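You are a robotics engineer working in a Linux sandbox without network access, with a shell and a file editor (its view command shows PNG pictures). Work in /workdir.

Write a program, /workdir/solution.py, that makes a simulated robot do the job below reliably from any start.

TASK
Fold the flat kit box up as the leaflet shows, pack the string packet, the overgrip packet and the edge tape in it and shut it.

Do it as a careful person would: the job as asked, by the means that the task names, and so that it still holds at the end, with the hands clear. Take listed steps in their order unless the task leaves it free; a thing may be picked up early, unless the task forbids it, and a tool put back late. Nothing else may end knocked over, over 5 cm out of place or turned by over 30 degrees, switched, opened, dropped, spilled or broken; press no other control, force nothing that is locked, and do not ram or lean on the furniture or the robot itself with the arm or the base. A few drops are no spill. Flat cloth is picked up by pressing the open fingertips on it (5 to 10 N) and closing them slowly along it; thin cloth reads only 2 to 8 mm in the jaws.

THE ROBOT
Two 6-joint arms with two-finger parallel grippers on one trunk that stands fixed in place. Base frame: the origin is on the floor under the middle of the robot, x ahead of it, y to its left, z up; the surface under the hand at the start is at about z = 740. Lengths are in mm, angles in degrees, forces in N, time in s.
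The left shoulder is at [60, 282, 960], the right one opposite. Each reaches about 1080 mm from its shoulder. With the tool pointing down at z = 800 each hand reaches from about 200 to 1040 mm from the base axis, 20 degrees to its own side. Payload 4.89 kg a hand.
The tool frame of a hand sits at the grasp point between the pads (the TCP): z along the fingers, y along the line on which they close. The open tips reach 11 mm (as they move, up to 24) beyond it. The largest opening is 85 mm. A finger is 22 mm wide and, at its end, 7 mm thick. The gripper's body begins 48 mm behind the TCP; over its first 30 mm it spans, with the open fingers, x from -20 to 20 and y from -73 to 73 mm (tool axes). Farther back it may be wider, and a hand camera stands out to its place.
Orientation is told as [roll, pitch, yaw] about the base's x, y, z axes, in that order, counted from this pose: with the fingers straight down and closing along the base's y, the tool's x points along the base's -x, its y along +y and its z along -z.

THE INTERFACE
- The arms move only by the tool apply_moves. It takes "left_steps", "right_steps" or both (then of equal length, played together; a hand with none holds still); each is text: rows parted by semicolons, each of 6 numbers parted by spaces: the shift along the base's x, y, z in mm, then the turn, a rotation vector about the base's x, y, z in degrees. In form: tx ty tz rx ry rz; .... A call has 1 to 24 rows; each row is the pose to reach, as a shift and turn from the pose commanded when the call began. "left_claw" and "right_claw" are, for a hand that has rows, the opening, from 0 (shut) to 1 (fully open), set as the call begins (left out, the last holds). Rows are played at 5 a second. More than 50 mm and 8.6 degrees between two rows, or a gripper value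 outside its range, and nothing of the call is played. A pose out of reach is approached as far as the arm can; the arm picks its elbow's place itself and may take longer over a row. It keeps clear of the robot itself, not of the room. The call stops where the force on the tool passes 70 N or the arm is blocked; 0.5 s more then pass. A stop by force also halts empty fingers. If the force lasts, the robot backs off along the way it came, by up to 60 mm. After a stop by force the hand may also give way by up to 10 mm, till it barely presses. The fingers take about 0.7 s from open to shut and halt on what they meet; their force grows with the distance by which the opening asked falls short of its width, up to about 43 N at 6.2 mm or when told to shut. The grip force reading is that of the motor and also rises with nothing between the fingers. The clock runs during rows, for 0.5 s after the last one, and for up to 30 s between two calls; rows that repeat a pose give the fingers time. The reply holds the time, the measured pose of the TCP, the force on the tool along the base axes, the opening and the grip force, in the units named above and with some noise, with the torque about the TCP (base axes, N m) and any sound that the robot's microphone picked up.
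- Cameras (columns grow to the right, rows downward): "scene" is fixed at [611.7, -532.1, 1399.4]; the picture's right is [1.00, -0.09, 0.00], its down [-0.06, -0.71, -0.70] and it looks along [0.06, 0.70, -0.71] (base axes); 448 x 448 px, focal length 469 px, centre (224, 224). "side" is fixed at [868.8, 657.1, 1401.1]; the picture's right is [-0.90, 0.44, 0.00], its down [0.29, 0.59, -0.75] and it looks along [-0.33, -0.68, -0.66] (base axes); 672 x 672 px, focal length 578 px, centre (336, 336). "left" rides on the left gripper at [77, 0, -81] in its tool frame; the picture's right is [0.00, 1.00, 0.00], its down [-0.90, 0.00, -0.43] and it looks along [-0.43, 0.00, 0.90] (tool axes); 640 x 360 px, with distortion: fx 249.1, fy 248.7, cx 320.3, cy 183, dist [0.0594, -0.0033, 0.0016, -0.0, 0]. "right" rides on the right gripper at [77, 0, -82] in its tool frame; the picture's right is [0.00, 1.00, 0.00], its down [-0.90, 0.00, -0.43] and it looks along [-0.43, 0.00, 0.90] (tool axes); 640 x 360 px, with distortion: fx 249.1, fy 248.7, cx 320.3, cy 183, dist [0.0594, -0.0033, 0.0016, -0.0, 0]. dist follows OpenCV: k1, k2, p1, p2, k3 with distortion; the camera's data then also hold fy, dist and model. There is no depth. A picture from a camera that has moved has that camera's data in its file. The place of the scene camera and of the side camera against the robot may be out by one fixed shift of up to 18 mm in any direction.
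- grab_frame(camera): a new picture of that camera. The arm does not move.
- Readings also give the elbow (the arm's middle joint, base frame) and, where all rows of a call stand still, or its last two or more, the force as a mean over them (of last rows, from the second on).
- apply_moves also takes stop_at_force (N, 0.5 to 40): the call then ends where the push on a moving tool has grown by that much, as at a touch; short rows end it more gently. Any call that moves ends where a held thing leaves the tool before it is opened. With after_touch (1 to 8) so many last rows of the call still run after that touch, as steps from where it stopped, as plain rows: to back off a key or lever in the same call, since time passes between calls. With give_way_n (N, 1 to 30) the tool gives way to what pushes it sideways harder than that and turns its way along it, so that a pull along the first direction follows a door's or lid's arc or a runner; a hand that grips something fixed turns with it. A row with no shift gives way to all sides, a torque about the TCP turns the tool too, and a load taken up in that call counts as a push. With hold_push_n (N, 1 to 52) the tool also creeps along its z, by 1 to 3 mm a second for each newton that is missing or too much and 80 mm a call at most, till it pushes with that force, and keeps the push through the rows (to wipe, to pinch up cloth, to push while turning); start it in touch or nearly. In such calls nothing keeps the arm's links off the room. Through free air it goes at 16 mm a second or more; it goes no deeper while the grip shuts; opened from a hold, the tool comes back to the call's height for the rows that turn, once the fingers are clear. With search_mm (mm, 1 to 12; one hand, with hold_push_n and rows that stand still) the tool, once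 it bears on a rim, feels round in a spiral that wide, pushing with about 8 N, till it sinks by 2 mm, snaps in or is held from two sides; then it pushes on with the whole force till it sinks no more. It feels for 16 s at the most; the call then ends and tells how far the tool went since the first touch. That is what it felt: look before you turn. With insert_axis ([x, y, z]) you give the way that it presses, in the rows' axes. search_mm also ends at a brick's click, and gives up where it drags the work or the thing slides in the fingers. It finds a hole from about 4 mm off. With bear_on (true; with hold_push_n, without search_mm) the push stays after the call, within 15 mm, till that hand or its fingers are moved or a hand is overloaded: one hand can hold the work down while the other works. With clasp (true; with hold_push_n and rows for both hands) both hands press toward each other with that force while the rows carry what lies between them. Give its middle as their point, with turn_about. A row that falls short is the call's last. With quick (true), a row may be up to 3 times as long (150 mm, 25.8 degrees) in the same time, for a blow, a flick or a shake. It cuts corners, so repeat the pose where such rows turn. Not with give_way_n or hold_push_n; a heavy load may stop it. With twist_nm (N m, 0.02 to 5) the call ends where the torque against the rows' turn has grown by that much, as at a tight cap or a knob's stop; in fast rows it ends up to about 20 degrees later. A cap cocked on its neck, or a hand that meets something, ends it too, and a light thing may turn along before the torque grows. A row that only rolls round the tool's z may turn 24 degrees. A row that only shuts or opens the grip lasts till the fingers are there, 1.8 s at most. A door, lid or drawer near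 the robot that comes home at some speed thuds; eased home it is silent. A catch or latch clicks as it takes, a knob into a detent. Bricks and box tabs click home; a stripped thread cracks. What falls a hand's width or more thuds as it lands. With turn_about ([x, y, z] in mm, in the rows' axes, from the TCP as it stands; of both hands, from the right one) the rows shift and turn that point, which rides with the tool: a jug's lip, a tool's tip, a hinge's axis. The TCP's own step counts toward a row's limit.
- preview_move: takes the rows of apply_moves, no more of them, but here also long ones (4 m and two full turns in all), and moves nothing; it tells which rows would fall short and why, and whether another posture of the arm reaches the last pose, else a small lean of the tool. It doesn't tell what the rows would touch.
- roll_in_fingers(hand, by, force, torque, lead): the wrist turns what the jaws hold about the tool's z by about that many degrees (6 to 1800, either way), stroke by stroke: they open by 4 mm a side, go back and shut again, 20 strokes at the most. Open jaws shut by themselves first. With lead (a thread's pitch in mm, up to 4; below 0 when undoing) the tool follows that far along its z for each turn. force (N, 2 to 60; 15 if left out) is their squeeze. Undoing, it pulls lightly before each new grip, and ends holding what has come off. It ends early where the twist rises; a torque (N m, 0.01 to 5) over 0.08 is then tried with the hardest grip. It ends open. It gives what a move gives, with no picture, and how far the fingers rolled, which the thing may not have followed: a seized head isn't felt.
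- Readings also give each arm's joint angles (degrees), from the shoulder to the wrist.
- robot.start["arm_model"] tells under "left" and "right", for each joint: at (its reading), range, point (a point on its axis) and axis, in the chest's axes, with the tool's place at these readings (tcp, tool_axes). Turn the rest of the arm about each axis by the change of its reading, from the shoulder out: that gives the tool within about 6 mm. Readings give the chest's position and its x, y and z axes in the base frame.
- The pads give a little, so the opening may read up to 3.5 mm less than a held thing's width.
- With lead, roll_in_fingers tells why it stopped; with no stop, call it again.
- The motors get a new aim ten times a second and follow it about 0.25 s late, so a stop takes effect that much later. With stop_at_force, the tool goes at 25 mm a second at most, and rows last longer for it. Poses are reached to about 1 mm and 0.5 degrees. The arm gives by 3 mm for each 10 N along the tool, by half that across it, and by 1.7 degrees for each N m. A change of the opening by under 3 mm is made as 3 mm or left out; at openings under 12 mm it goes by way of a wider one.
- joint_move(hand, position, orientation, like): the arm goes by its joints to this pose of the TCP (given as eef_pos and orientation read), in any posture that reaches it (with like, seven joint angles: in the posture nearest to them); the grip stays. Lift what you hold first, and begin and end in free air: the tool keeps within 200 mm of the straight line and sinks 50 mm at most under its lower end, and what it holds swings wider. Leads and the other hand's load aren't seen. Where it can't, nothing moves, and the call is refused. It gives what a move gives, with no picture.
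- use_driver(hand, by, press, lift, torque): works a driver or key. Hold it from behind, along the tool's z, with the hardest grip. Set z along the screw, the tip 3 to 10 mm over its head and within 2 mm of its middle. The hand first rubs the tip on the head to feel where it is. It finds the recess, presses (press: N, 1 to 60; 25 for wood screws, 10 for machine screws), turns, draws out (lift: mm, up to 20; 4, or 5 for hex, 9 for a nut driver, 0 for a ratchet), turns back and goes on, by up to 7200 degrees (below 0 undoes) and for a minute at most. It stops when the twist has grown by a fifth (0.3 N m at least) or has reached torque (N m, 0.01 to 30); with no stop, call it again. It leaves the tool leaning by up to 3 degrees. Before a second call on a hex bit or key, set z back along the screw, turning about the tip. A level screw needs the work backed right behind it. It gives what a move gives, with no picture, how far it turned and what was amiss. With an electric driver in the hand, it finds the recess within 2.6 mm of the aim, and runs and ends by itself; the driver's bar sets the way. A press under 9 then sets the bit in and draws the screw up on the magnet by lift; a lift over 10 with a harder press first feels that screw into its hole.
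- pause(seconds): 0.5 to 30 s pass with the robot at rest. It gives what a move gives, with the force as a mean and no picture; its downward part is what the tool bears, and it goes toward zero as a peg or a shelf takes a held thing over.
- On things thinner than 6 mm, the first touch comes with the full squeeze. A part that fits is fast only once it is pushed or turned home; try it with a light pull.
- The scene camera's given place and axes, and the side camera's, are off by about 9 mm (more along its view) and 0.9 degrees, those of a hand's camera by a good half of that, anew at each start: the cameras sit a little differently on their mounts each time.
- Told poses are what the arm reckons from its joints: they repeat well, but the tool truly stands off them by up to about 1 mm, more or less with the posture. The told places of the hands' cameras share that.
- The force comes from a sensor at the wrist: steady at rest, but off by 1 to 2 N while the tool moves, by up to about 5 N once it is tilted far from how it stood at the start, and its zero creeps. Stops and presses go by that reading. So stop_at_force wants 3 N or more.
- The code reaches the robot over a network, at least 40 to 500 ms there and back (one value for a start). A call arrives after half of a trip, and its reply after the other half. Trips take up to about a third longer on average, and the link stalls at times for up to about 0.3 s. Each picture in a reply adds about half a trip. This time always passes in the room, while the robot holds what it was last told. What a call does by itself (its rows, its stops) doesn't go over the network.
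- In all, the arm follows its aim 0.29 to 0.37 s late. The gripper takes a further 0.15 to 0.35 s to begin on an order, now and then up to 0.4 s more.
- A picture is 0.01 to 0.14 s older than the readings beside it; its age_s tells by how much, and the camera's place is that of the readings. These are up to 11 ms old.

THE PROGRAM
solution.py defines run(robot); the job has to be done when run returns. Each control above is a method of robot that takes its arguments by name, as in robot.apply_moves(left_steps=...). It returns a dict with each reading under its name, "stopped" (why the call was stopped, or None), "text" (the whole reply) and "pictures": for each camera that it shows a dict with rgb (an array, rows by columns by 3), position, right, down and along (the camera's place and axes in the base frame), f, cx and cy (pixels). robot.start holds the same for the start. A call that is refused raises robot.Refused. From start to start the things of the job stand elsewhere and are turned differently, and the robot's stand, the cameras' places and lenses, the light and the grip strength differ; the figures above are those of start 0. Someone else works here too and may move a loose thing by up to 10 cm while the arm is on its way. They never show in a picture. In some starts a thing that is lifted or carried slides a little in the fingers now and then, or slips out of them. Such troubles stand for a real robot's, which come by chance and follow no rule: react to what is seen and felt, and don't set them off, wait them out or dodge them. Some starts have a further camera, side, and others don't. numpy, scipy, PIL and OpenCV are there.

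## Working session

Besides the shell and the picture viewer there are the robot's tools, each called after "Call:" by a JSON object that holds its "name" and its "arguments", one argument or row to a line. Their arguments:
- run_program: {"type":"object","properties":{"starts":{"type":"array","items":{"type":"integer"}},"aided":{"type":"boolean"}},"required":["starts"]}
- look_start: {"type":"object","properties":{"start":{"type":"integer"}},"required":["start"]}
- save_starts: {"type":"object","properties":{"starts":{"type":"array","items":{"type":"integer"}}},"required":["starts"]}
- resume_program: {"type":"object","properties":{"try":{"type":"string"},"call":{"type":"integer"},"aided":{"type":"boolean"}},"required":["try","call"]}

Start 0 reads:
time_s: 0.0
left_eef_pos: [613.9, 285.7, 1005.4]
left_orientation: [0.0, 0.1, 0.0]
left_ft_force: [0.0, 0.0, 0.0]
left_ft_torque: [0.0, 0.0, 0.0]
left_width: 85.2
left_finger_force: 0.1
left_joint angles: [0.0, 11.4, 0.0, 97.8, 109.2, 90.0, 0.0]
left_elbow: [144.1, 412.9, 1377.0]
right_eef_pos: [534.9, -167.7, 1055.9]
right_orientation: [0.0, 0.0, 0.0]
right_ft_force: [0.0, 0.0, 0.0]
right_ft_torque: [0.0, 0.0, 0.0]
right_width: 85.2
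right_finger_force: 0.1
right_joint angles: [13.6, 5.2, 0.0, 97.4, 102.5, 90.0, 13.6]
right_elbow: [96.0, -404.0, 1383.1]
chest position: [-0.0, 0.1, 960.0]
chest axes: [[1.0, 0.0, 0.0], [0.0, 1.0, 0.0], [0.0, 0.0, 1.0]]
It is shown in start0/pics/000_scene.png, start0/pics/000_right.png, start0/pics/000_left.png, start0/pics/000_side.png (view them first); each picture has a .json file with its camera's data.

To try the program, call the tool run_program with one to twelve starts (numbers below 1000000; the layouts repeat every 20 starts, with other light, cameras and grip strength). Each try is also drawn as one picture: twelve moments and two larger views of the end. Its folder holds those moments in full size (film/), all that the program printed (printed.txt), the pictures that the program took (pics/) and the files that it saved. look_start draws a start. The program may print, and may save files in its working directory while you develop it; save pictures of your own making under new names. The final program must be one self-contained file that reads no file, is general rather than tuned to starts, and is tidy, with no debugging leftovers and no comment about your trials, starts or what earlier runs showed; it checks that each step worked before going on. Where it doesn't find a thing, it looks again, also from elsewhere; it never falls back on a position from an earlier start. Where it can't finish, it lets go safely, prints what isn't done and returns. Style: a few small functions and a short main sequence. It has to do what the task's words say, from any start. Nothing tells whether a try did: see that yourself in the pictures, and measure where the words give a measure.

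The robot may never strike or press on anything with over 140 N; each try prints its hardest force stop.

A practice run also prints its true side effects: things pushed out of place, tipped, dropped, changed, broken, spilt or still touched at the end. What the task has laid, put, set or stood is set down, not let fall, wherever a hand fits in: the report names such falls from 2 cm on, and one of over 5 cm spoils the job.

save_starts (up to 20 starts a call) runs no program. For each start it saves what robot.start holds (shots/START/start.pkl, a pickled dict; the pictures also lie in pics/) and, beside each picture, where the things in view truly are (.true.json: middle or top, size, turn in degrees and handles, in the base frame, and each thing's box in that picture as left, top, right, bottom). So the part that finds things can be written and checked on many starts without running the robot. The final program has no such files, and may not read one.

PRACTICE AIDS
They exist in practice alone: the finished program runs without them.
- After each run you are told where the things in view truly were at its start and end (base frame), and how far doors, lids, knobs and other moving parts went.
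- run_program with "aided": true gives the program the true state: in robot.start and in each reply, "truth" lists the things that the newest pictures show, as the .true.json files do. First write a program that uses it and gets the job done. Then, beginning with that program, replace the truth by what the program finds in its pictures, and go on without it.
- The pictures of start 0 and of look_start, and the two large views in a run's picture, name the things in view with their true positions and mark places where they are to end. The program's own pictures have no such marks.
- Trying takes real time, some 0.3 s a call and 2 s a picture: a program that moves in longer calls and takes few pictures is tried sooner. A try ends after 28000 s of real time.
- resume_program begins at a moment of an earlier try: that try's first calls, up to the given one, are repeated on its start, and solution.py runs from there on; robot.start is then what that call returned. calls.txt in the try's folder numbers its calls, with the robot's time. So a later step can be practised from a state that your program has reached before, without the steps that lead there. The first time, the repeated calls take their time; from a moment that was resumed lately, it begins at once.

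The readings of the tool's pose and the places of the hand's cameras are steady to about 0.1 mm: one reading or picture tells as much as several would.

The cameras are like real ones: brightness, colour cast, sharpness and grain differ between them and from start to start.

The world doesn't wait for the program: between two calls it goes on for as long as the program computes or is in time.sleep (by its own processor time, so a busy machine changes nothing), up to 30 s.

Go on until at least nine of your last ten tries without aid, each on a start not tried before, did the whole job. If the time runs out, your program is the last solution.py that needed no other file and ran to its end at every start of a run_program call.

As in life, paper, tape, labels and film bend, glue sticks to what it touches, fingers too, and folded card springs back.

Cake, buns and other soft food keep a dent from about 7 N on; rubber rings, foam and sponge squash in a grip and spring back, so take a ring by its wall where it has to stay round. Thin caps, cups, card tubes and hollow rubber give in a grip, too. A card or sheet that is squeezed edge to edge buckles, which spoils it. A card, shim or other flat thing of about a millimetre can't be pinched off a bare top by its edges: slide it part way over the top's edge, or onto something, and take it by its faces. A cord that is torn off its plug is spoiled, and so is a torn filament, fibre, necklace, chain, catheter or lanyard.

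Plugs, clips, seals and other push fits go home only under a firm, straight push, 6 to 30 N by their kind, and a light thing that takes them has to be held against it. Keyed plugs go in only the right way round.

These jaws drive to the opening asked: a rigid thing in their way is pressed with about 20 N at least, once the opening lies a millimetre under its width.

```bash
cd /workdir; ls -laR . | head -50; cat start0/pics/*.json
```

```text
.:
total 16
drwxr-xr-x  4 agent agent 4096 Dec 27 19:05 .
drwxr-xr-x 22 root  root  4096 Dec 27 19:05 ..
drwxr-xr-x  2 agent agent 4096 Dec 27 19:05 pics
drwxr-xr-x  3 agent agent 4096 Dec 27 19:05 start0

./pics:
total 8
drwxr-xr-x 2 agent agent 4096 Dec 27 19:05 .
drwxr-xr-x 4 agent agent 4096 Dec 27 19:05 ..

./start0:
total 12
drwxr-xr-x 3 agent agent 4096 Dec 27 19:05 .
drwxr-xr-x 4 agent agent 4096 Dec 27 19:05 ..
drwxr-xr-x 2 agent agent 4096 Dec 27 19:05 pics

./start0/pics:
total 1616
drwxr-xr-x 2 agent agent   4096 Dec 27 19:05 .
drwxr-xr-x 3 agent agent   4096 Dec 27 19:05 ..
-rw-r--r-- 1 agent agent    270 Jan  1  1970 000_left.json
-rw-r--r-- 1 agent agent 345741 Jan  1  1970 000_left.png
-rw-r--r-- 1 agent agent    269 Jan  1  1970 000_right.json
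-rw-r--r-- 1 agent agent 275000 Jan  1  1970 000_right.png
-rw-r--r-- 1 agent agent    196 Jan  1  1970 000_scene.json
-rw-r--r-- 1 agent agent 319934 Jan  1  1970 000_scene.png
-rw-r--r-- 1 agent agent    196 Jan  1  1970 000_side.json
-rw-r--r-- 1 agent agent 679146 Jan  1  1970 000_side.png
{"position": [537.2, 286.0, 1087.0], "right": [-0.0013, 1.0, -0.0017], "down": [0.9035, 0.0019, 0.4286], "along": [0.4286, -0.001, -0.9035], "f": 249.1, "cx": 320.3, "cy": 183.0, "fy": 248.7, "dist": [0.0594, -0.0033, 0.0016, -0.0, 0], "model": "radial", "age_s": 0.034}{"position": [457.5, -167.5, 1136.5], "right": [-0.0015, 1.0, -0.0016], "down": [0.903, 0.002, 0.4296], "along": [0.4296, -0.0007, -0.903], "f": 249.1, "cx": 320.3, "cy": 183.0, "fy": 248.7, "dist": [0.0594, -0.0033, 0.0016, -0.0, 0], "model": "radial", "age_s": 0.052}{"position": [611.7, -532.1, 1399.4], "right": [0.9962, -0.0868, 0.0], "down": [-0.0618, -0.7091, -0.7024], "along": [0.061, 0.6997, -0.7118], "f": 469.2, "cx": 224.0, "cy": 224.0, "age_s": 0.061}{"position": [868.8, 657.1, 1401.1], "right": [-0.8996, 0.4367, 0.0], "down": [0.2874, 0.5921, -0.7529], "along": [-0.3288, -0.6773, -0.6582], "f": 578.1, "cx": 336.0, "cy": 336.0, "age_s": 0.091}
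```

View /workdir/start0/pics/000_scene.png

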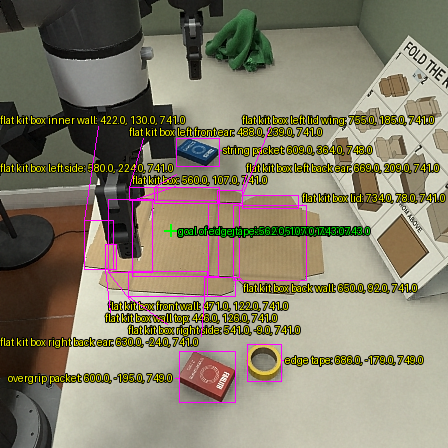

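View /workdir/start0/pics/000_right.png

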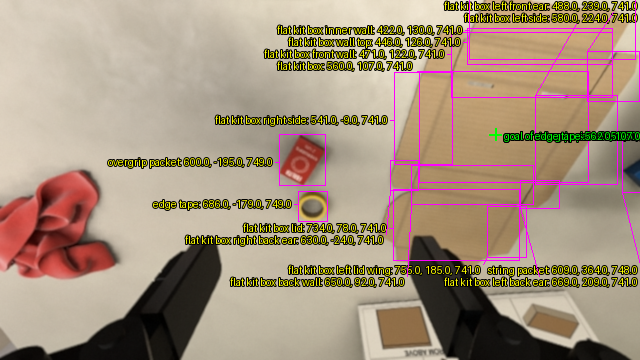

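View /workdir/start0/pics/000_left.png

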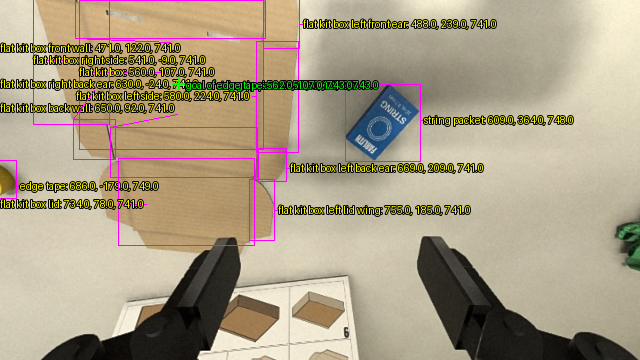

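View /workdir/start0/pics/000_side.png

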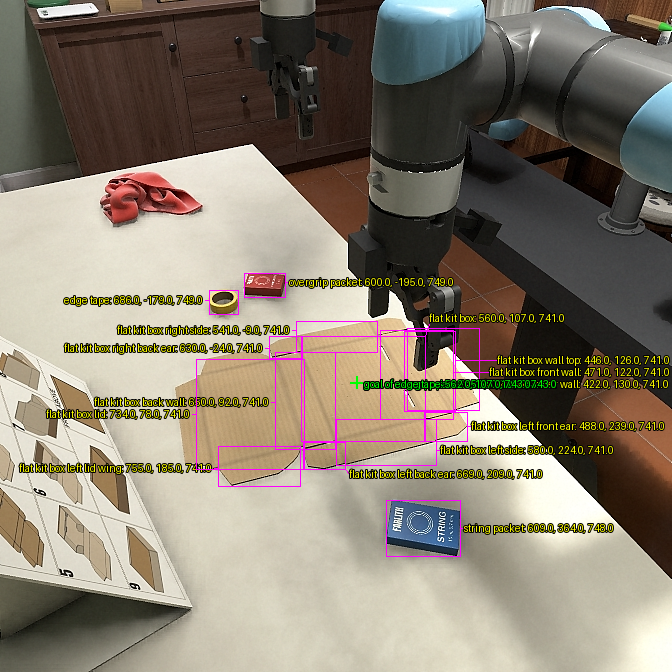

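Call:
{"name": "save_starts", "arguments": {
  "starts": [0,1,2,3,4,5,6,7,8,9,10,11,12,13,14,15,16,17,18,19]
}}

```text
shots/0: start.pkl, pics/000_scene.true.json, pics/000_right.true.json, pics/000_left.true.json, pics/000_side.true.json
shots/1: start.pkl, pics/000_scene.true.json, pics/000_right.true.json, pics/000_left.true.json, pics/000_side.true.json
shots/2: start.pkl, pics/000_scene.true.json, pics/000_right.true.json, pics/000_left.true.json, pics/000_side.true.json
shots/3: start.pkl, pics/000_scene.true.json, pics/000_right.true.json, pics/000_left.true.json, pics/000_side.true.json
shots/4: start.pkl, pics/000_scene.true.json, pics/000_right.true.json, pics/000_left.true.json, pics/000_side.true.json
shots/5: start.pkl, pics/000_scene.true.json, pics/000_right.true.json, pics/000_left.true.json, pics/000_side.true.json
shots/6: start.pkl, pics/000_scene.true.json, pics/000_right.true.json, pics/000_left.true.json, pics/000_side.true.json
shots/7: start.pkl, pics/000_scene.true.json, pics/000_right.true.json, pics/000_left.true.json, pics/000_side.true.json
shots/8: start.pkl, pics/000_scene.true.json, pics/000_right.true.json, pics/000_left.true.json, pics/000_side.true.json
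shots/9: start.pkl, pics/000_scene.true.json, pics/000_right.true.json, pics/000_left.true.json, pics/000_side.true.json
shots/10: start.pkl, pics/000_scene.true.json, pics/000_right.true.json, pics/000_left.true.json, pics/000_side.true.json
shots/11: start.pkl, pics/000_scene.true.json, pics/000_right.true.json, pics/000_left.true.json, pics/000_side.true.json
shots/12: start.pkl, pics/000_scene.true.json, pics/000_right.true.json, pics/000_left.true.json, pics/000_side.true.json
shots/13: start.pkl, pics/000_scene.true.json, pics/000_right.true.json, pics/000_left.true.json, pics/000_side.true.json
shots/14: start.pkl, pics/000_scene.true.json, pics/000_right.true.json, pics/000_left.true.json, pics/000_side.true.json
shots/15: start.pkl, pics/000_scene.true.json, pics/000_right.true.json, pics/000_left.true.json, pics/000_side.true.json
shots/16: start.pkl, pics/000_scene.true.json, pics/000_right.true.json, pics/000_left.true.json, pics/000_side.true.json
shots/17: start.pkl, pics/000_scene.true.json, pics/000_right.true.json, pics/000_left.true.json, pics/000_side.true.json
shots/18: start.pkl, pics/000_scene.true.json, pics/000_right.true.json, pics/000_left.true.json, pics/000_side.true.json
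shots/19: start.pkl, pics/000_scene.true.json, pics/000_right.true.json, pics/000_left.true.json, pics/000_side.true.json
```

```bash
cd /workdir; ls -R shots | head -40; nproc; free -g; python3 -c "import sys;print(sys.version)"; pip list 2>/dev/null
```

```text
shots:
0
1
10
11
12
13
14
15
16
17
18
19
2
3
4
5
6
7
8
9

shots/0:
pics
start.pkl

shots/0/pics:
000_left.json
000_left.png
000_left.true.json
000_right.json
000_right.png
000_right.true.json
000_scene.json
000_scene.png
000_scene.true.json
000_side.json
000_side.png
000_side.true.json

2
               total        used        free      shared  buff/cache   available
Mem:               3           0           3           0           0           3
Swap:              0           0           0
3.13.15 (main, Aug  5 2026, 12:25:43) [GCC 15.3.0]
```

```bash
cd /workdir; cat shots/0/pics/000_side.true.json; echo; python3 -c "
import pickle
d=pickle.load(open('shots/0/start.pkl','rb'))
for k,v in d.items():
    if k!='pictures': print(k, repr(v)[:3000])
print({k:list(v.keys()) for k,v in d['pictures'].items()})
import numpy, scipy, cv2, PIL
print(numpy.__version__, scipy.__version__, cv2.__version__, PIL.__version__)
"; python3 -c "import matplotlib" ; python3 -c "import mujoco"
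```

```text
{"time_s": 0.0, "things": [{"name": "flat kit box", "centre": [560.0, 107.0, 741.0], "size": [193.0, 138.0, 3.0], "yaw": -99.0, "tilt": 0, "foot_top_z": [740.0, 743.0], "box": [301, 336, 425, 441]}, {"name": "string packet", "centre": [609.0, 364.0, 748.0], "size": [52.0, 85.0, 17.0], "yaw": -127.0, "tilt": 0, "foot_top_z": [740.0, 757.0], "box": [386, 500, 460, 556]}, {"name": "flat kit box inside", "top": [562.0, 107.0, 743.0], "size": [166.0, 101.0], "yaw": -99.0}, {"name": "overgrip packet", "centre": [600.0, -195.0, 749.0], "size": [46.0, 70.0, 19.0], "yaw": -121.0, "tilt": 0, "foot_top_z": [740.0, 759.0], "box": [244, 273, 285, 297]}, {"name": "edge tape", "centre": [686.0, -179.0, 749.0], "size": [51.0, 51.0, 18.0], "yaw": -91.0, "tilt": 0, "foot_top_z": [740.0, 758.0], "box": [209, 290, 238, 314]}, {"name": "flat kit box left side", "centre": [580.0, 224.0, 741.0], "moves": "turns", "axis": [0.99, -0.16, 0.0], "pivot": [576.0, 202.0, 741.0], "now": 0.0, "shut_open": [90.0, 0.0], "box": [336, 419, 436, 465]}, {"name": "flat kit box left back ear", "centre": [669.0, 209.0, 741.0], "handles": [[685.0, 197.0, 741.0]], "moves": "turns", "axis": [-0.16, -0.99, 0.0], "pivot": [645.0, 214.0, 741.0], "now": 0.0, "shut_open": [90.0, 0.0], "box": [303, 442, 345, 469]}, {"name": "flat kit box left front ear", "centre": [488.0, 239.0, 741.0], "handles": [[466.0, 233.0, 741.0]], "moves": "turns", "axis": [0.16, 0.99, 0.0], "pivot": [515.0, 235.0, 741.0], "now": -0.0, "shut_open": [90.0, 0.0], "box": [424, 412, 467, 441]}, {"name": "flat kit box left lid wing", "centre": [755.0, 185.0, 741.0], "handles": [[766.0, 194.0, 741.0]], "moves": "turns", "axis": [0.99, -0.16, 0.0], "pivot": [749.0, 169.0, 741.0], "now": 0.0, "shut_open": [90.0, 0.0], "box": [218, 446, 300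, 486]}, {"name": "flat kit box back wall", "centre": [650.0, 92.0, 741.0], "moves": "turns", "axis": [-0.16, -0.99, 0.0], "pivot": [629.0, 96.0, 741.0], "now": -0.0, "shut_open": [90.0, 0.0], "box": [275, 352, 335, 449]}, {"name": "flat kit box front wall", "centre": [471.0, 122.0, 741.0], "moves": "turns", "axis": [0.16, 0.99, 0.0], "pivot": [492.0, 118.0, 741.0], "now": -0.0, "shut_open": [90.0, 0.0], "box": [380, 330, 453, 419]}, {"name": "flat kit box wall top", "centre": [446.0, 126.0, 741.0], "moves": "turns", "axis": [0.16, 0.99, 0.0], "pivot": [450.0, 125.0, 741.0], "now": -0.0, "shut_open": [90.0, 0.0], "box": [404, 331, 455, 411]}, {"name": "flat kit box right side", "centre": [541.0, -9.0, 741.0], "moves": "turns", "axis": [-0.99, 0.16, 0.0], "pivot": [545.0, 12.0, 741.0], "now": 0.0, "shut_open": [90.0, 0.0], "box": [296, 321, 377, 352]}, {"name": "flat kit box lid", "centre": [734.0, 78.0, 741.0], "moves": "turns", "axis": [-0.16, -0.99, 0.0], "pivot": [671.0, 89.0, 741.0], "now": 0.0, "shut_open": [90.0, 0.0], "box": [196, 359, 304, 469]}, {"name": "flat kit box right back ear", "centre": [630.0, -24.0, 741.0], "handles": [[649.0, -23.0, 741.0]], "moves": "turns", "axis": [-0.16, -0.99, 0.0], "pivot": [606.0, -21.0, 741.0], "now": 0.0, "shut_open": [90.0, 0.0], "box": [269, 336, 302, 358]}, {"name": "flat kit box inner wall", "centre": [422.0, 130.0, 741.0], "handles": [[409.0, 132.0, 741.0]], "moves": "turns", "axis": [0.16, 0.99, 0.0], "pivot": [443.0, 127.0, 741.0], "now": 0.0, "shut_open": [90.0, 0.0], "box": [407, 328, 479, 410]}]}
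stopped None
text 'time_s: 0.0\nleft_eef_pos: [613.9, 285.7, 1005.4]\nleft_orientation: [0.0, 0.1, 0.0]\nleft_ft_force: [0.0, 0.0, 0.0]\nleft_ft_torque: [0.0, 0.0, 0.0]\nleft_width: 85.2\nleft_finger_force: 0.1\nleft_joint angles: [0.0, 11.4, 0.0, 97.8, 109.2, 90.0, 0.0]\nleft_elbow: [144.1, 412.9, 1377.0]\nright_eef_pos: [534.9, -167.7, 1055.9]\nright_orientation: [0.0, 0.0, 0.0]\nright_ft_force: [0.0, 0.0, 0.0]\nright_ft_torque: [0.0, 0.0, 0.0]\nright_width: 85.2\nright_finger_force: 0.1\nright_joint angles: [13.6, 5.2, 0.0, 97.4, 102.5, 90.0, 13.6]\nright_elbow: [96.0, -404.0, 1383.1]\nchest position: [-0.0, 0.1, 960.0]\nchest axes: [[1.0, 0.0, 0.0], [0.0, 1.0, 0.0], [0.0, 0.0, 1.0]]'
time_s 0.0
left_eef_pos [613.9, 285.7, 1005.4]
left_orientation [0.0, 0.1, 0.0]
left_ft_force [0.0, 0.0, 0.0]
left_ft_torque [0.0, 0.0, 0.0]
left_width 85.2
left_finger_force 0.1
left_joint angles [0.0, 11.4, 0.0, 97.8, 109.2, 90.0, 0.0]
left_elbow [144.1, 412.9, 1377.0]
right_eef_pos [534.9, -167.7, 1055.9]
right_orientation [0.0, 0.0, 0.0]
right_ft_force [0.0, 0.0, 0.0]
right_ft_torque [0.0, 0.0, 0.0]
right_width 85.2
right_finger_force 0.1
right_joint angles [13.6, 5.2, 0.0, 97.4, 102.5, 90.0, 13.6]
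right_elbow [96.0, -404.0, 1383.1]
chest position [-0.0, 0.1, 960.0]
chest axes [[1.0, 0.0, 0.0], [0.0, 1.0, 0.0], [0.0, 0.0, 1.0]]
arm_model {'left': {'at': [-0.01, 11.4, 0.0, 97.83, 109.18, 89.98, -0.02], 'range': [[-170.0, 170.0], [-95.0, 112.0], [0.0, 0.0], [2.0, 164.0], [-66.0, 273.0], [-170.0, 170.0], [-175.0, 175.0]], 'point': [[60.0, 420.0, 0.0], [60.0, 282.0, 0.0], [60.0, 282.0, 0.0], [144.0, 413.0, 416.6], [514.2, 413.0, 287.5], [514.2, 286.0, 287.5], [614.1, 286.0, 187.4]], 'axis': [[0.0, 0.0, -1.0], [-0.0001, 1.0, 0.0], [0.0, 0.0, 0.0], [-0.0001, 1.0, 0.0], [0.0001, -1.0, 0.0], [1.0, 0.0001, -0.001], [0.001, 0.0003, 1.0]], 'slides': [False, False, False, False, False, False, False], 'tcp': [613.9, 286.0, 45.3], 'tool_axes': [[-1.0, 0.0002, 0.001], [0.0002, 1.0, -0.0003], [-0.001, -0.0003, -1.0]]}, 'right': {'at': [13.56, 5.17, 0.0, 97.38, 102.53, 90.01, 13.56], 'range': [[-170.0, 170.0], [-95.0, 112.0], [0.0, 0.0], [2.0, 164.0], [-66.0, 273.0], [-170.0, 170.0], [-175.0, 175.0]], 'point': [[60.0, -420.0, 0.0], [27.6, -285.8, 0.0], [27.6, -285.8, 0.0], [95.6, -404.2, 423.3], [467.6, -314.5, 338.1], [437.8, -191.0, 338.1], [535.0, -167.6, 238.0]], 'axis': [[0.0, 0.0, 1.0], [-0.2345, 0.9721, 0.0], [0.0, 0.0, 0.0], [-0.2345, 0.9721, 0.0], [0.2345, -0.9721, 0.0], [-0.9721, -0.2345, 0.0004], [-0.0003, -0.0003, -1.0]], 'slides': [False, False, False, False, False, False, False], 'tcp': [534.9, -167.6, 96.0], 'tool_axes': [[-1.0, -0.0001, 0.0003], [-0.0001, 1.0, -0.0003], [-0.0003, -0.0003, -1.0]]}}
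{'scene': ['position', 'right', 'down', 'along', 'f', 'cx', 'cy', 'age_s', 'rgb'], 'right': ['position', 'right', 'down', 'along', 'f', 'cx', 'cy', 'fy', 'dist', 'model', 'age_s', 'rgb'], 'left': ['position', 'right', 'down', 'along', 'f', 'cx', 'cy', 'fy', 'dist', 'model', 'age_s', 'rgb'], 'side': ['position', 'right', 'down', 'along', 'f', 'cx', 'cy', 'age_s', 'rgb']}
2.3.5 1.16.1 4.12.0 12.3.0Traceback (most recent call last):
  File "<string>", line 1, in <module>
    import matplotlib
ModuleNotFoundError: No module named 'matplotlib'
```

```bash
cd /workdir; python3 -c "
import pickle, numpy as np
from PIL import Image
for cam in ['scene','side']:
    ims=[]
    for s in range(20):
        d=pickle.load(open(f'shots/{s}/start.pkl','rb'))
        p=d['pictures'].get(cam)
        ims.append(np.array(Image.fromarray(p['rgb']).resize((448,448))) if p else np.zeros((448,448,3),'uint8'))
    Image.fromarray(np.vstack([np.hstack(ims[i*5:i*5+5]) for i in range(4)])).save(f'pics/all_{cam}.png')
"
```

```text
(no output)
```

View /workdir/pics/all_scene.png

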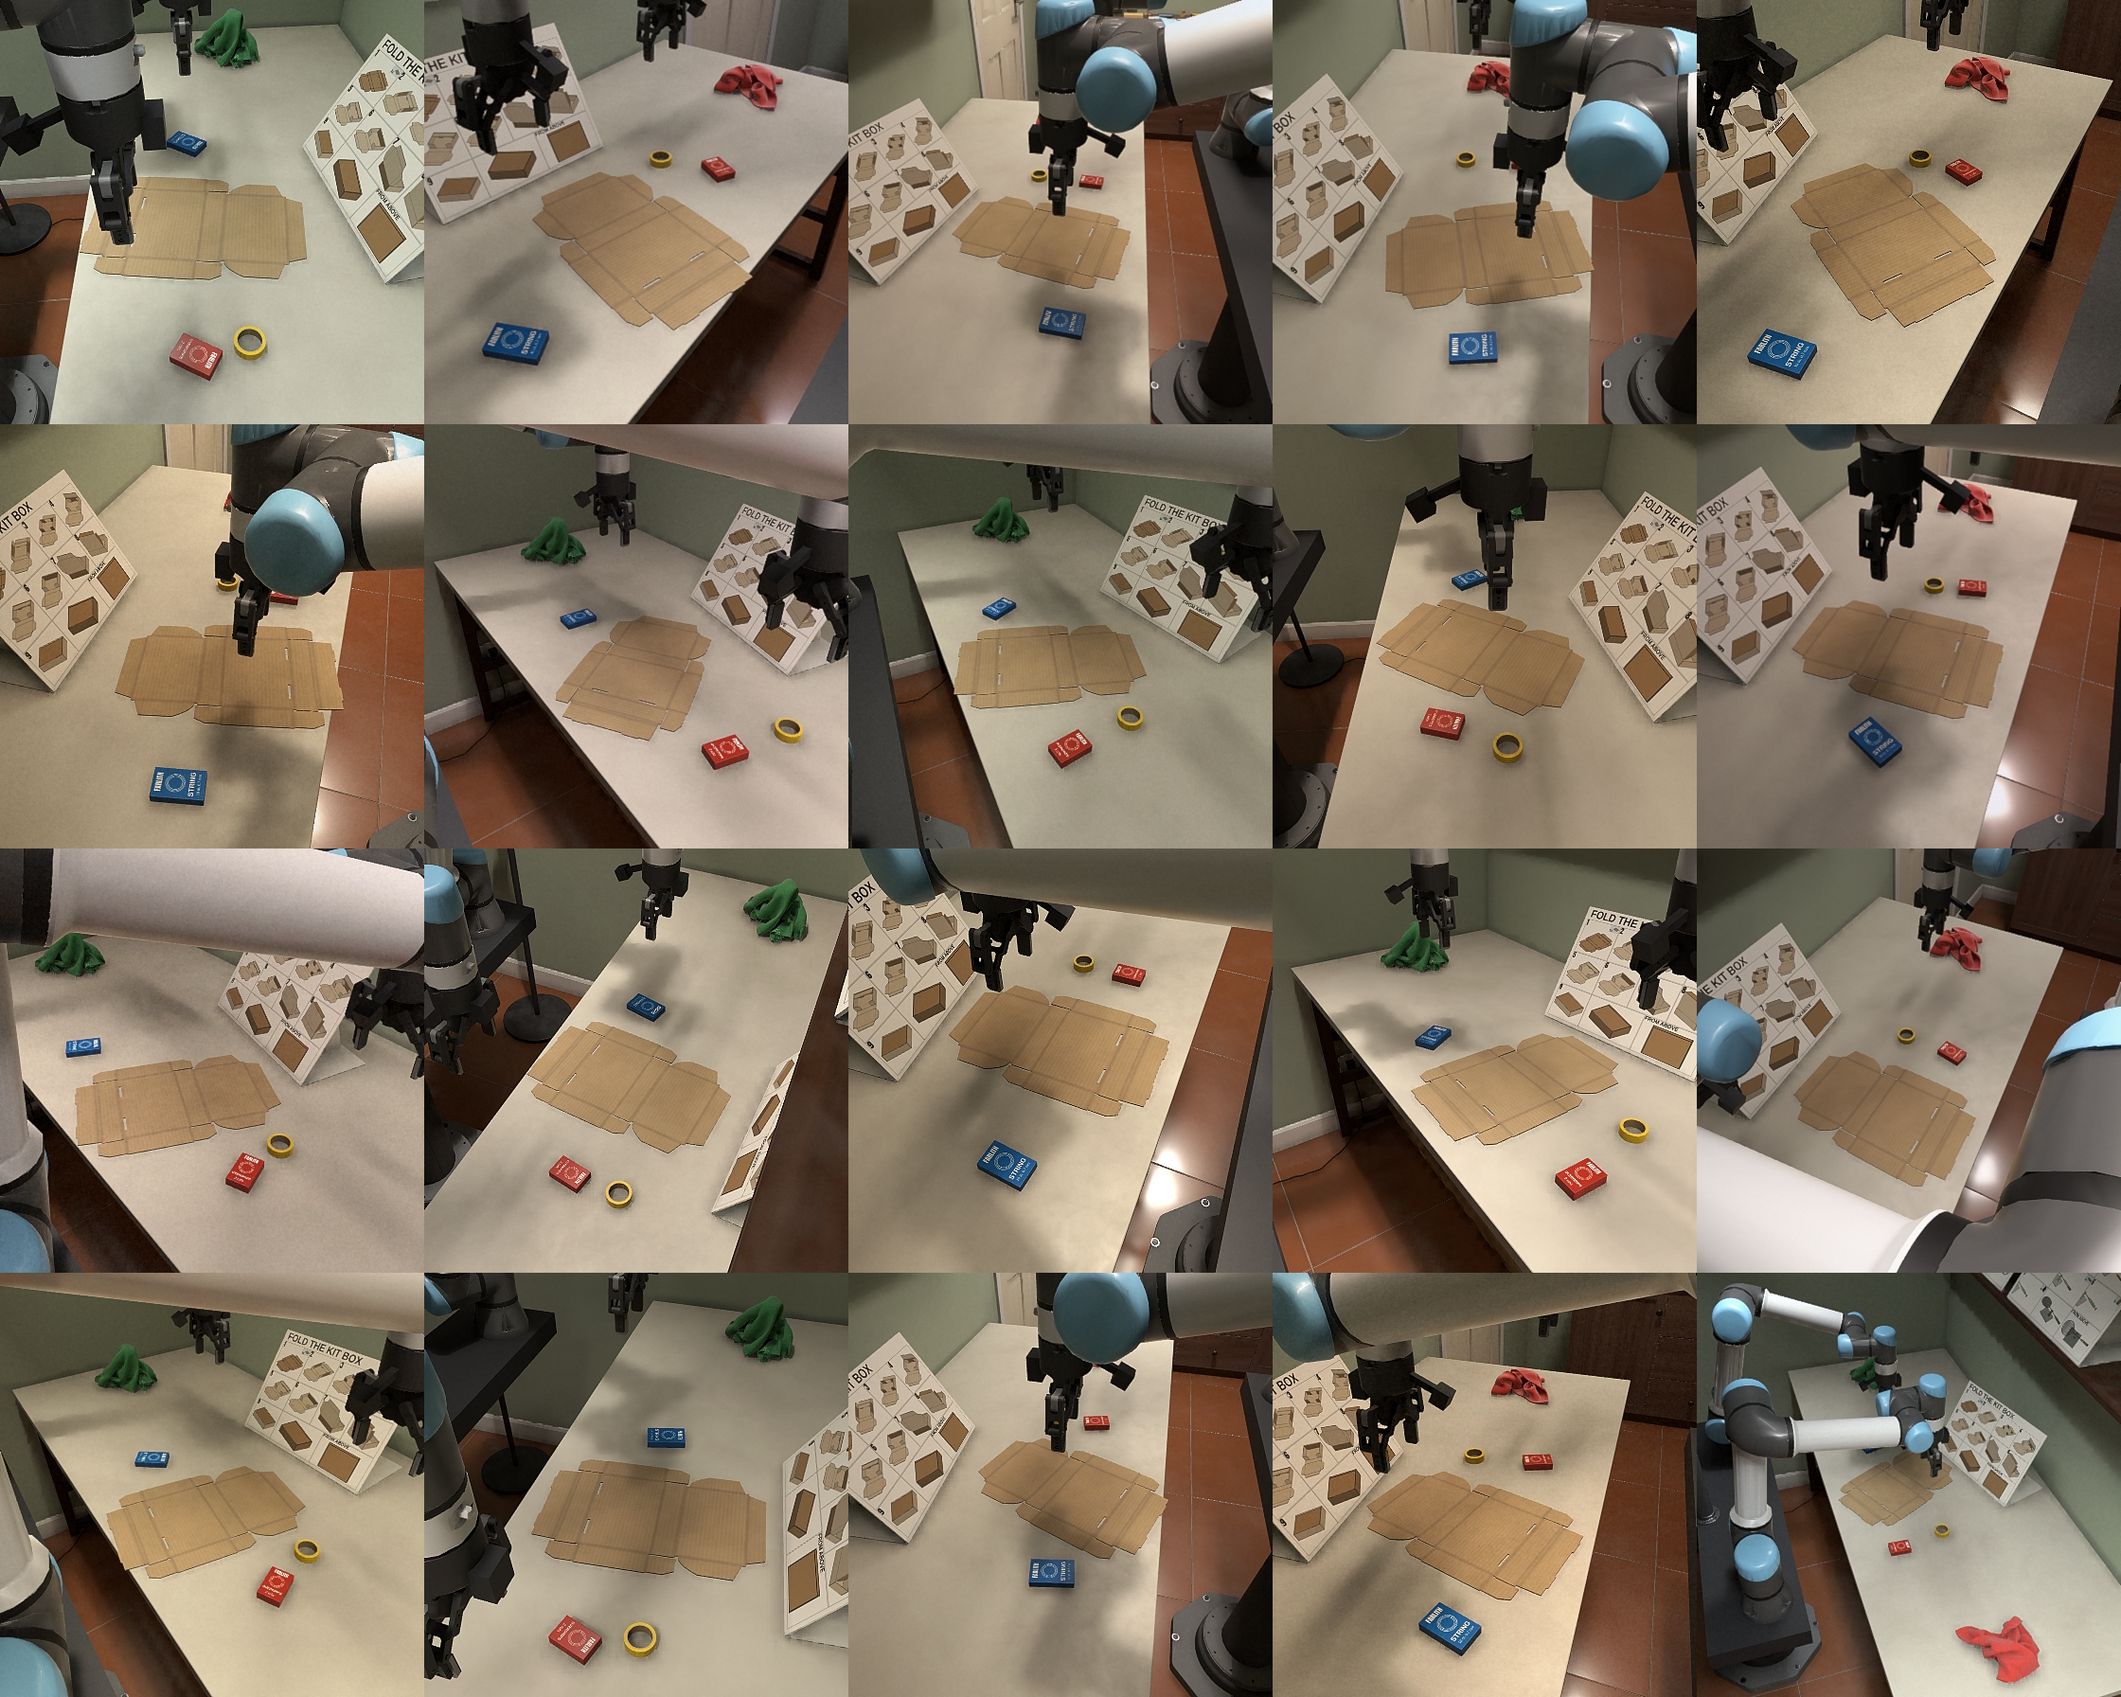

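View /workdir/pics/all_side.png

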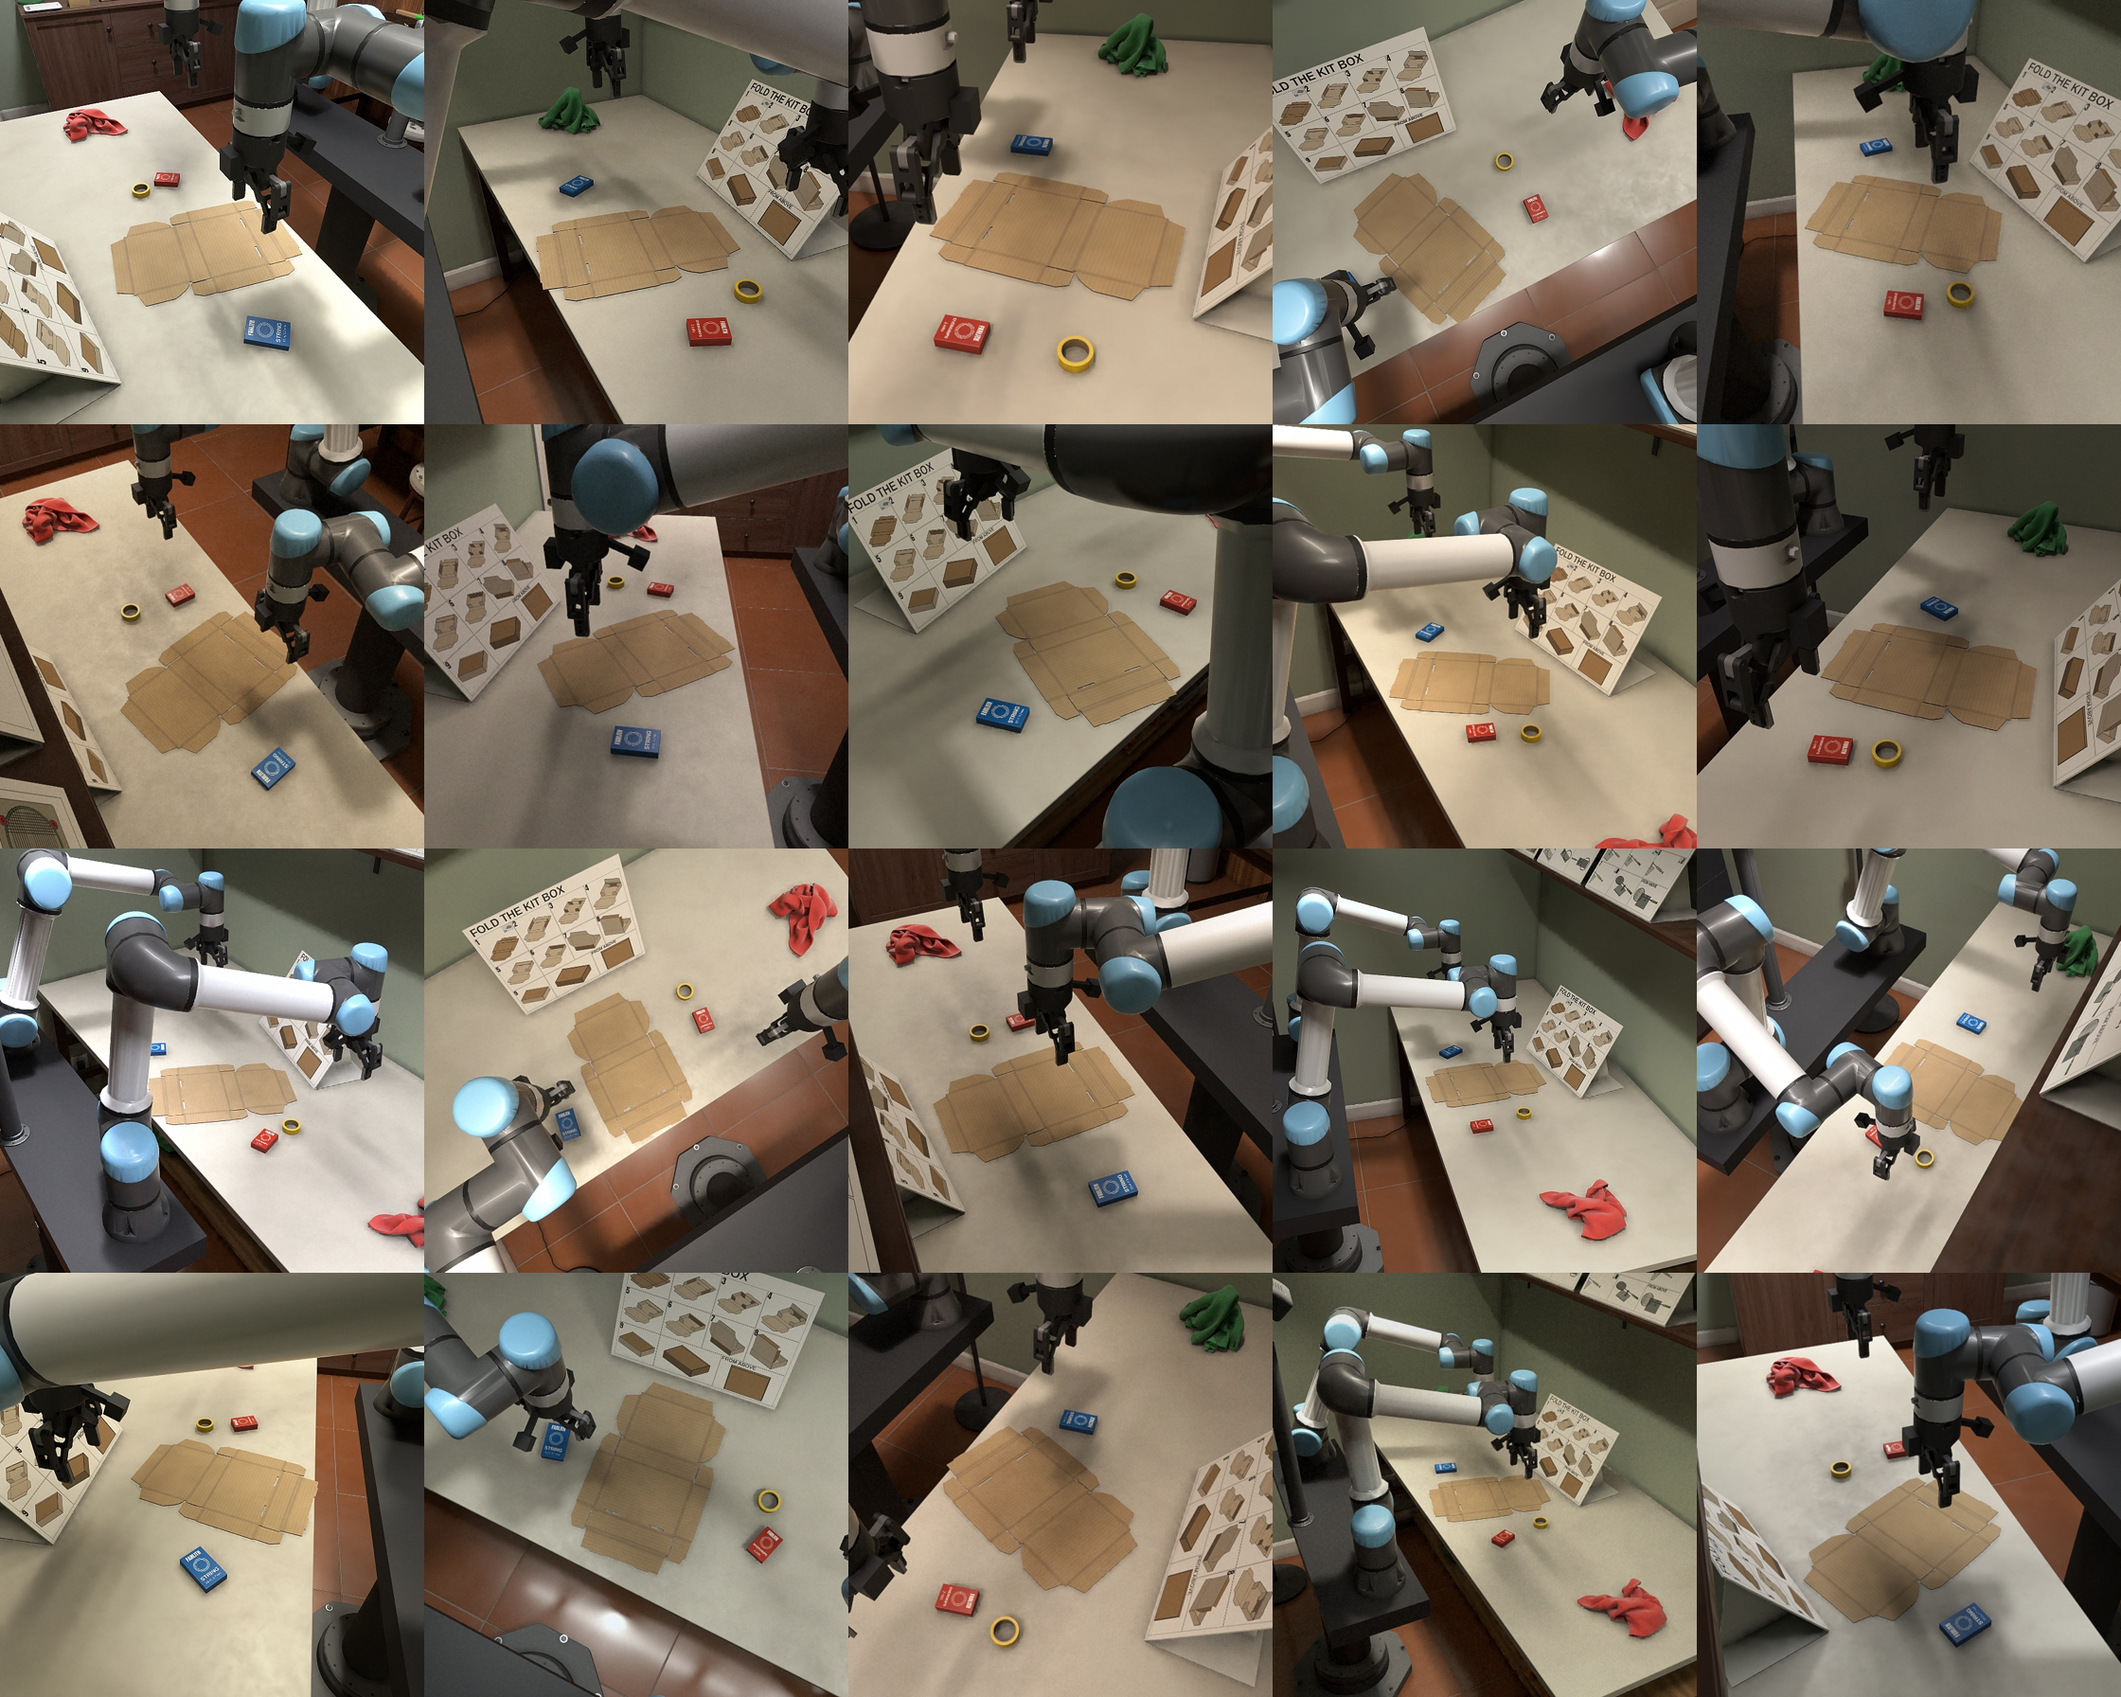

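```bash
cd /workdir; python3 -c "
import json,glob
for s in range(20):
    T={}
    for f in glob.glob(f'shots/{s}/pics/*.true.json'):
        for t in json.load(open(f))['things']: T[t['name']]=t
    print(s, *[ (n[:6],T[n].get('centre',T[n].get('top')),T[n]['size'],T[n]['yaw']) for n in ['flat kit box','string packet','overgrip packet','edge tape'] if n in T])
print(list(T))
"
```

```text
0 ('flat k', [560.0, 107.0, 741.0], [193.0, 138.0, 3.0], -99.0) ('string', [609.0, 364.0, 748.0], [52.0, 85.0, 17.0], -127.0) ('overgr', [600.0, -195.0, 749.0], [46.0, 70.0, 19.0], -121.0) ('edge t', [686.0, -179.0, 749.0], [51.0, 51.0, 18.0], -91.0)
1 ('flat k', [503.0, 5.0, 741.0], [193.0, 138.0, 3.0], -104.0) ('string', [542.0, 299.0, 748.0], [52.0, 85.0, 17.0], -65.0) ('overgr', [537.0, -293.0, 749.0], [46.0, 70.0, 19.0], -117.0) ('edge t', [664.0, -252.0, 749.0], [51.0, 51.0, 18.0], -79.0)
2 ('flat k', [549.0, 42.0, 741.0], [193.0, 138.0, 3.0], -101.0) ('string', [505.0, 298.0, 748.0], [52.0, 85.0, 17.0], -93.0) ('overgr', [500.0, -230.0, 749.0], [46.0, 70.0, 19.0], -94.0) ('edge t', [667.0, -241.0, 749.0], [51.0, 51.0, 18.0], -110.0)
3 ('flat k', [561.0, 51.0, 741.0], [193.0, 138.0, 3.0], -70.0) ('string', [593.0, 306.0, 748.0], [52.0, 85.0, 17.0], -76.0) ('overgr', [566.0, -244.0, 749.0], [46.0, 70.0, 19.0], -94.0) ('edge t', [727.0, -230.0, 749.0], [51.0, 51.0, 18.0], -94.0)
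4 ('flat k', [487.0, 47.0, 741.0], [193.0, 138.0, 3.0], -119.0) ('string', [521.0, 335.0, 748.0], [52.0, 85.0, 17.0], -81.0) ('overgr', [478.0, -220.0, 749.0], [46.0, 70.0, 19.0], -111.0) ('edge t', [587.0, -222.0, 749.0], [51.0, 51.0, 18.0], -75.0)
5 ('flat k', [592.0, 7.0, 741.0], [193.0, 138.0, 3.0], -76.0) ('string', [650.0, 298.0, 748.0], [52.0, 85.0, 17.0], -78.0) ('overgr', [587.0, -254.0, 749.0], [46.0, 70.0, 19.0], -86.0) ('edge t', [732.0, -263.0, 749.0], [51.0, 51.0, 18.0], -96.0)
6 ('flat k', [579.0, -44.0, 741.0], [193.0, 138.0, 3.0], -56.0) ('string', [603.0, 250.0, 748.0], [52.0, 85.0, 17.0], -91.0) ('overgr', [587.0, -313.0, 749.0], [46.0, 70.0, 19.0], -103.0) ('edge t', [724.0, -345.0, 749.0], [51.0, 51.0, 18.0], -86.0)
7 ('flat k', [460.0, 48.0, 741.0], [193.0, 138.0, 3.0], -109.0) ('string', [474.0, 284.0, 748.0], [52.0, 85.0, 17.0], -63.0) ('overgr', [442.0, -224.0, 749.0], [46.0, 70.0, 19.0], -82.0) ('edge t', [584.0, -211.0, 749.0], [51.0, 51.0, 18.0], -101.0)
8 ('flat k', [584.0, 48.0, 741.0], [193.0, 138.0, 3.0], -122.0) ('string', [619.0, 302.0, 748.0], [52.0, 85.0, 17.0], -58.0) ('overgr', [558.0, -191.0, 749.0], [46.0, 70.0, 19.0], -107.0) ('edge t', [669.0, -249.0, 749.0], [51.0, 51.0, 18.0], -119.0)
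9 ('flat k', [551.0, -51.0, 741.0], [193.0, 138.0, 3.0], -86.0) ('string', [547.0, 185.0, 748.0], [52.0, 85.0, 17.0], -112.0) ('overgr', [522.0, -322.0, 749.0], [46.0, 70.0, 19.0], -74.0) ('edge t', [616.0, -291.0, 749.0], [51.0, 51.0, 18.0], -107.0)
10 ('flat k', [470.0, -58.0, 741.0], [193.0, 138.0, 3.0], -116.0) ('string', [453.0, 223.0, 748.0], [52.0, 85.0, 17.0], -118.0) ('overgr', [489.0, -340.0, 749.0], [46.0, 70.0, 19.0], -69.0) ('edge t', [587.0, -335.0, 749.0], [51.0, 51.0, 18.0], -75.0)
11 ('flat k', [608.0, 103.0, 741.0], [193.0, 138.0, 3.0], -95.0) ('string', [606.0, 339.0, 748.0], [52.0, 85.0, 17.0], -103.0) ('overgr', [657.0, -172.0, 749.0], [46.0, 70.0, 19.0], -101.0) ('edge t', [764.0, -174.0, 749.0], [51.0, 51.0, 18.0], -95.0)
12 ('flat k', [488.0, -50.0, 741.0], [193.0, 138.0, 3.0], -90.0) ('string', [500.0, 248.0, 748.0], [52.0, 85.0, 17.0], -95.0) ('overgr', [473.0, -309.0, 749.0], [46.0, 70.0, 19.0], -89.0) ('edge t', [589.0, -309.0, 749.0], [51.0, 51.0, 18.0], -107.0)
13 ('flat k', [635.0, 53.0, 741.0], [193.0, 138.0, 3.0], -90.0) ('string', [612.0, 304.0, 748.0], [52.0, 85.0, 17.0], -60.0) ('overgr', [596.0, -231.0, 749.0], [46.0, 70.0, 19.0], -91.0) ('edge t', [757.0, -199.0, 749.0], [51.0, 51.0, 18.0], -88.0)
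14 ('flat k', [485.0, -4.0, 741.0], [193.0, 138.0, 3.0], -92.0) ('string', [487.0, 270.0, 748.0], [52.0, 85.0, 17.0], -93.0) ('overgr', [456.0, -251.0, 749.0], [46.0, 70.0, 19.0], -102.0) ('edge t', [598.0, -251.0, 749.0], [51.0, 51.0, 18.0], -107.0)
15 ('flat k', [451.0, -58.0, 741.0], [193.0, 138.0, 3.0], -101.0) ('string', [497.0, 189.0, 748.0], [52.0, 85.0, 17.0], -129.0) ('overgr', [494.0, -321.0, 749.0], [46.0, 70.0, 19.0], -65.0) ('edge t', [605.0, -290.0, 749.0], [51.0, 51.0, 18.0], -86.0)
16 ('flat k', [593.0, -102.0, 741.0], [193.0, 138.0, 3.0], -84.0) ('string', [615.0, 138.0, 748.0], [52.0, 85.0, 17.0], -74.0) ('overgr', [608.0, -394.0, 749.0], [46.0, 70.0, 19.0], -107.0) ('edge t', [705.0, -364.0, 749.0], [51.0, 51.0, 18.0], -103.0)
17 ('flat k', [555.0, 56.0, 741.0], [193.0, 138.0, 3.0], -109.0) ('string', [584.0, 281.0, 748.0], [52.0, 85.0, 17.0], -78.0) ('overgr', [587.0, -232.0, 749.0], [46.0, 70.0, 19.0], -74.0) ('edge t', [696.0, -241.0, 749.0], [51.0, 51.0, 18.0], -115.0)
18 ('flat k', [536.0, -53.0, 741.0], [193.0, 138.0, 3.0], -104.0) ('string', [521.0, 191.0, 748.0], [52.0, 85.0, 17.0], -105.0) ('overgr', [511.0, -334.0, 749.0], [46.0, 70.0, 19.0], -67.0) ('edge t', [670.0, -311.0, 749.0], [51.0, 51.0, 18.0], -88.0)
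19 ('flat k', [549.0, -3.0, 741.0], [193.0, 138.0, 3.0], -63.0) ('string', [566.0, 267.0, 748.0], [52.0, 85.0, 17.0], -75.0) ('overgr', [508.0, -289.0, 749.0], [46.0, 70.0, 19.0], -94.0) ('edge t', [669.0, -258.0, 749.0], [51.0, 51.0, 18.0], -61.0)
['flat kit box', 'string packet', 'flat kit box inside', 'overgrip packet', 'edge tape', 'flat kit box left back ear', 'flat kit box left lid wing', 'flat kit box left side', 'flat kit box back wall', 'flat kit box lid', 'flat kit box lid flap', 'flat kit box left front ear', 'flat kit box front wall', 'flat kit box right back ear', 'flat kit box right lid wing', 'flat kit box right front ear']
```

```bash
cd /workdir; python3 -c "import mujoco; print(mujoco.__version__)"; cat > solution.py <<'EOF'
import numpy as np
from scipy.spatial.transform import Rotation as Rot
from PIL import Image
R0=np.diag([-1.,1,-1])
def ori(rpy): return Rot.from_euler('xyz',rpy,degrees=True).as_matrix()@R0
class A:
    def __init__(s,robot):
        s.r=robot; st=robot.start
        s.cmd={h:(np.array(st[h+'_eef_pos']),ori(st[h+'_orientation'])) for h in('left','right')}
    def go(s,h,p,rpy,**kw):
        p0,Ra=s.cmd[h]; R=ori(rpy); p=np.array(p,float)
        rv=Rot.from_matrix(R@Ra.T).as_rotvec(degrees=True)
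        n=int(max(1,np.ceil(np.linalg.norm(p-p0)/40),np.ceil(np.linalg.norm(rv)/8)))
        rows=';'.join(' '.join('%.2f'%v for v in np.r_[(p-p0)*k/n,rv*k/n]) for k in list(range(1,n+1))+[n])
        r=s.r.apply_moves(**{h+'_steps':rows},**kw); s.cmd[h]=(p,R)
        print(r['text']); print(list(r.keys()), list(r['pictures']))
        return r
def run(robot):
    a=A(robot)
    print(robot.start.get('truth'))
    a.go('right',[500,-350,1050],[0,0,0])
    a.go('left',[740,60,980],[0,-25,0]); robot.grab_frame(camera='left')
    a.go('left',[790,130,940],[0,-25,0]); robot.grab_frame(camera='left')
    a.go('left',[790,-30,940],[0,-25,0]); robot.grab_frame(camera='left')
    a.go('left',[640,100,930],[0,25,0]); robot.grab_frame(camera='left')
    a.go('left',[520,110,850],[0,25,-9]); robot.grab_frame(camera='left')
    a.go('left',[740,80,850],[0,25,-9]); r=robot.grab_frame(camera='left')
    print(r['text'],r.keys())
    a.go('left',[540,300,850],[0,0,0],left_claw=0); r=robot.grab_frame(camera='side'); r=robot.grab_frame(camera='scene')
EOF
```

```text
3.10.0
```

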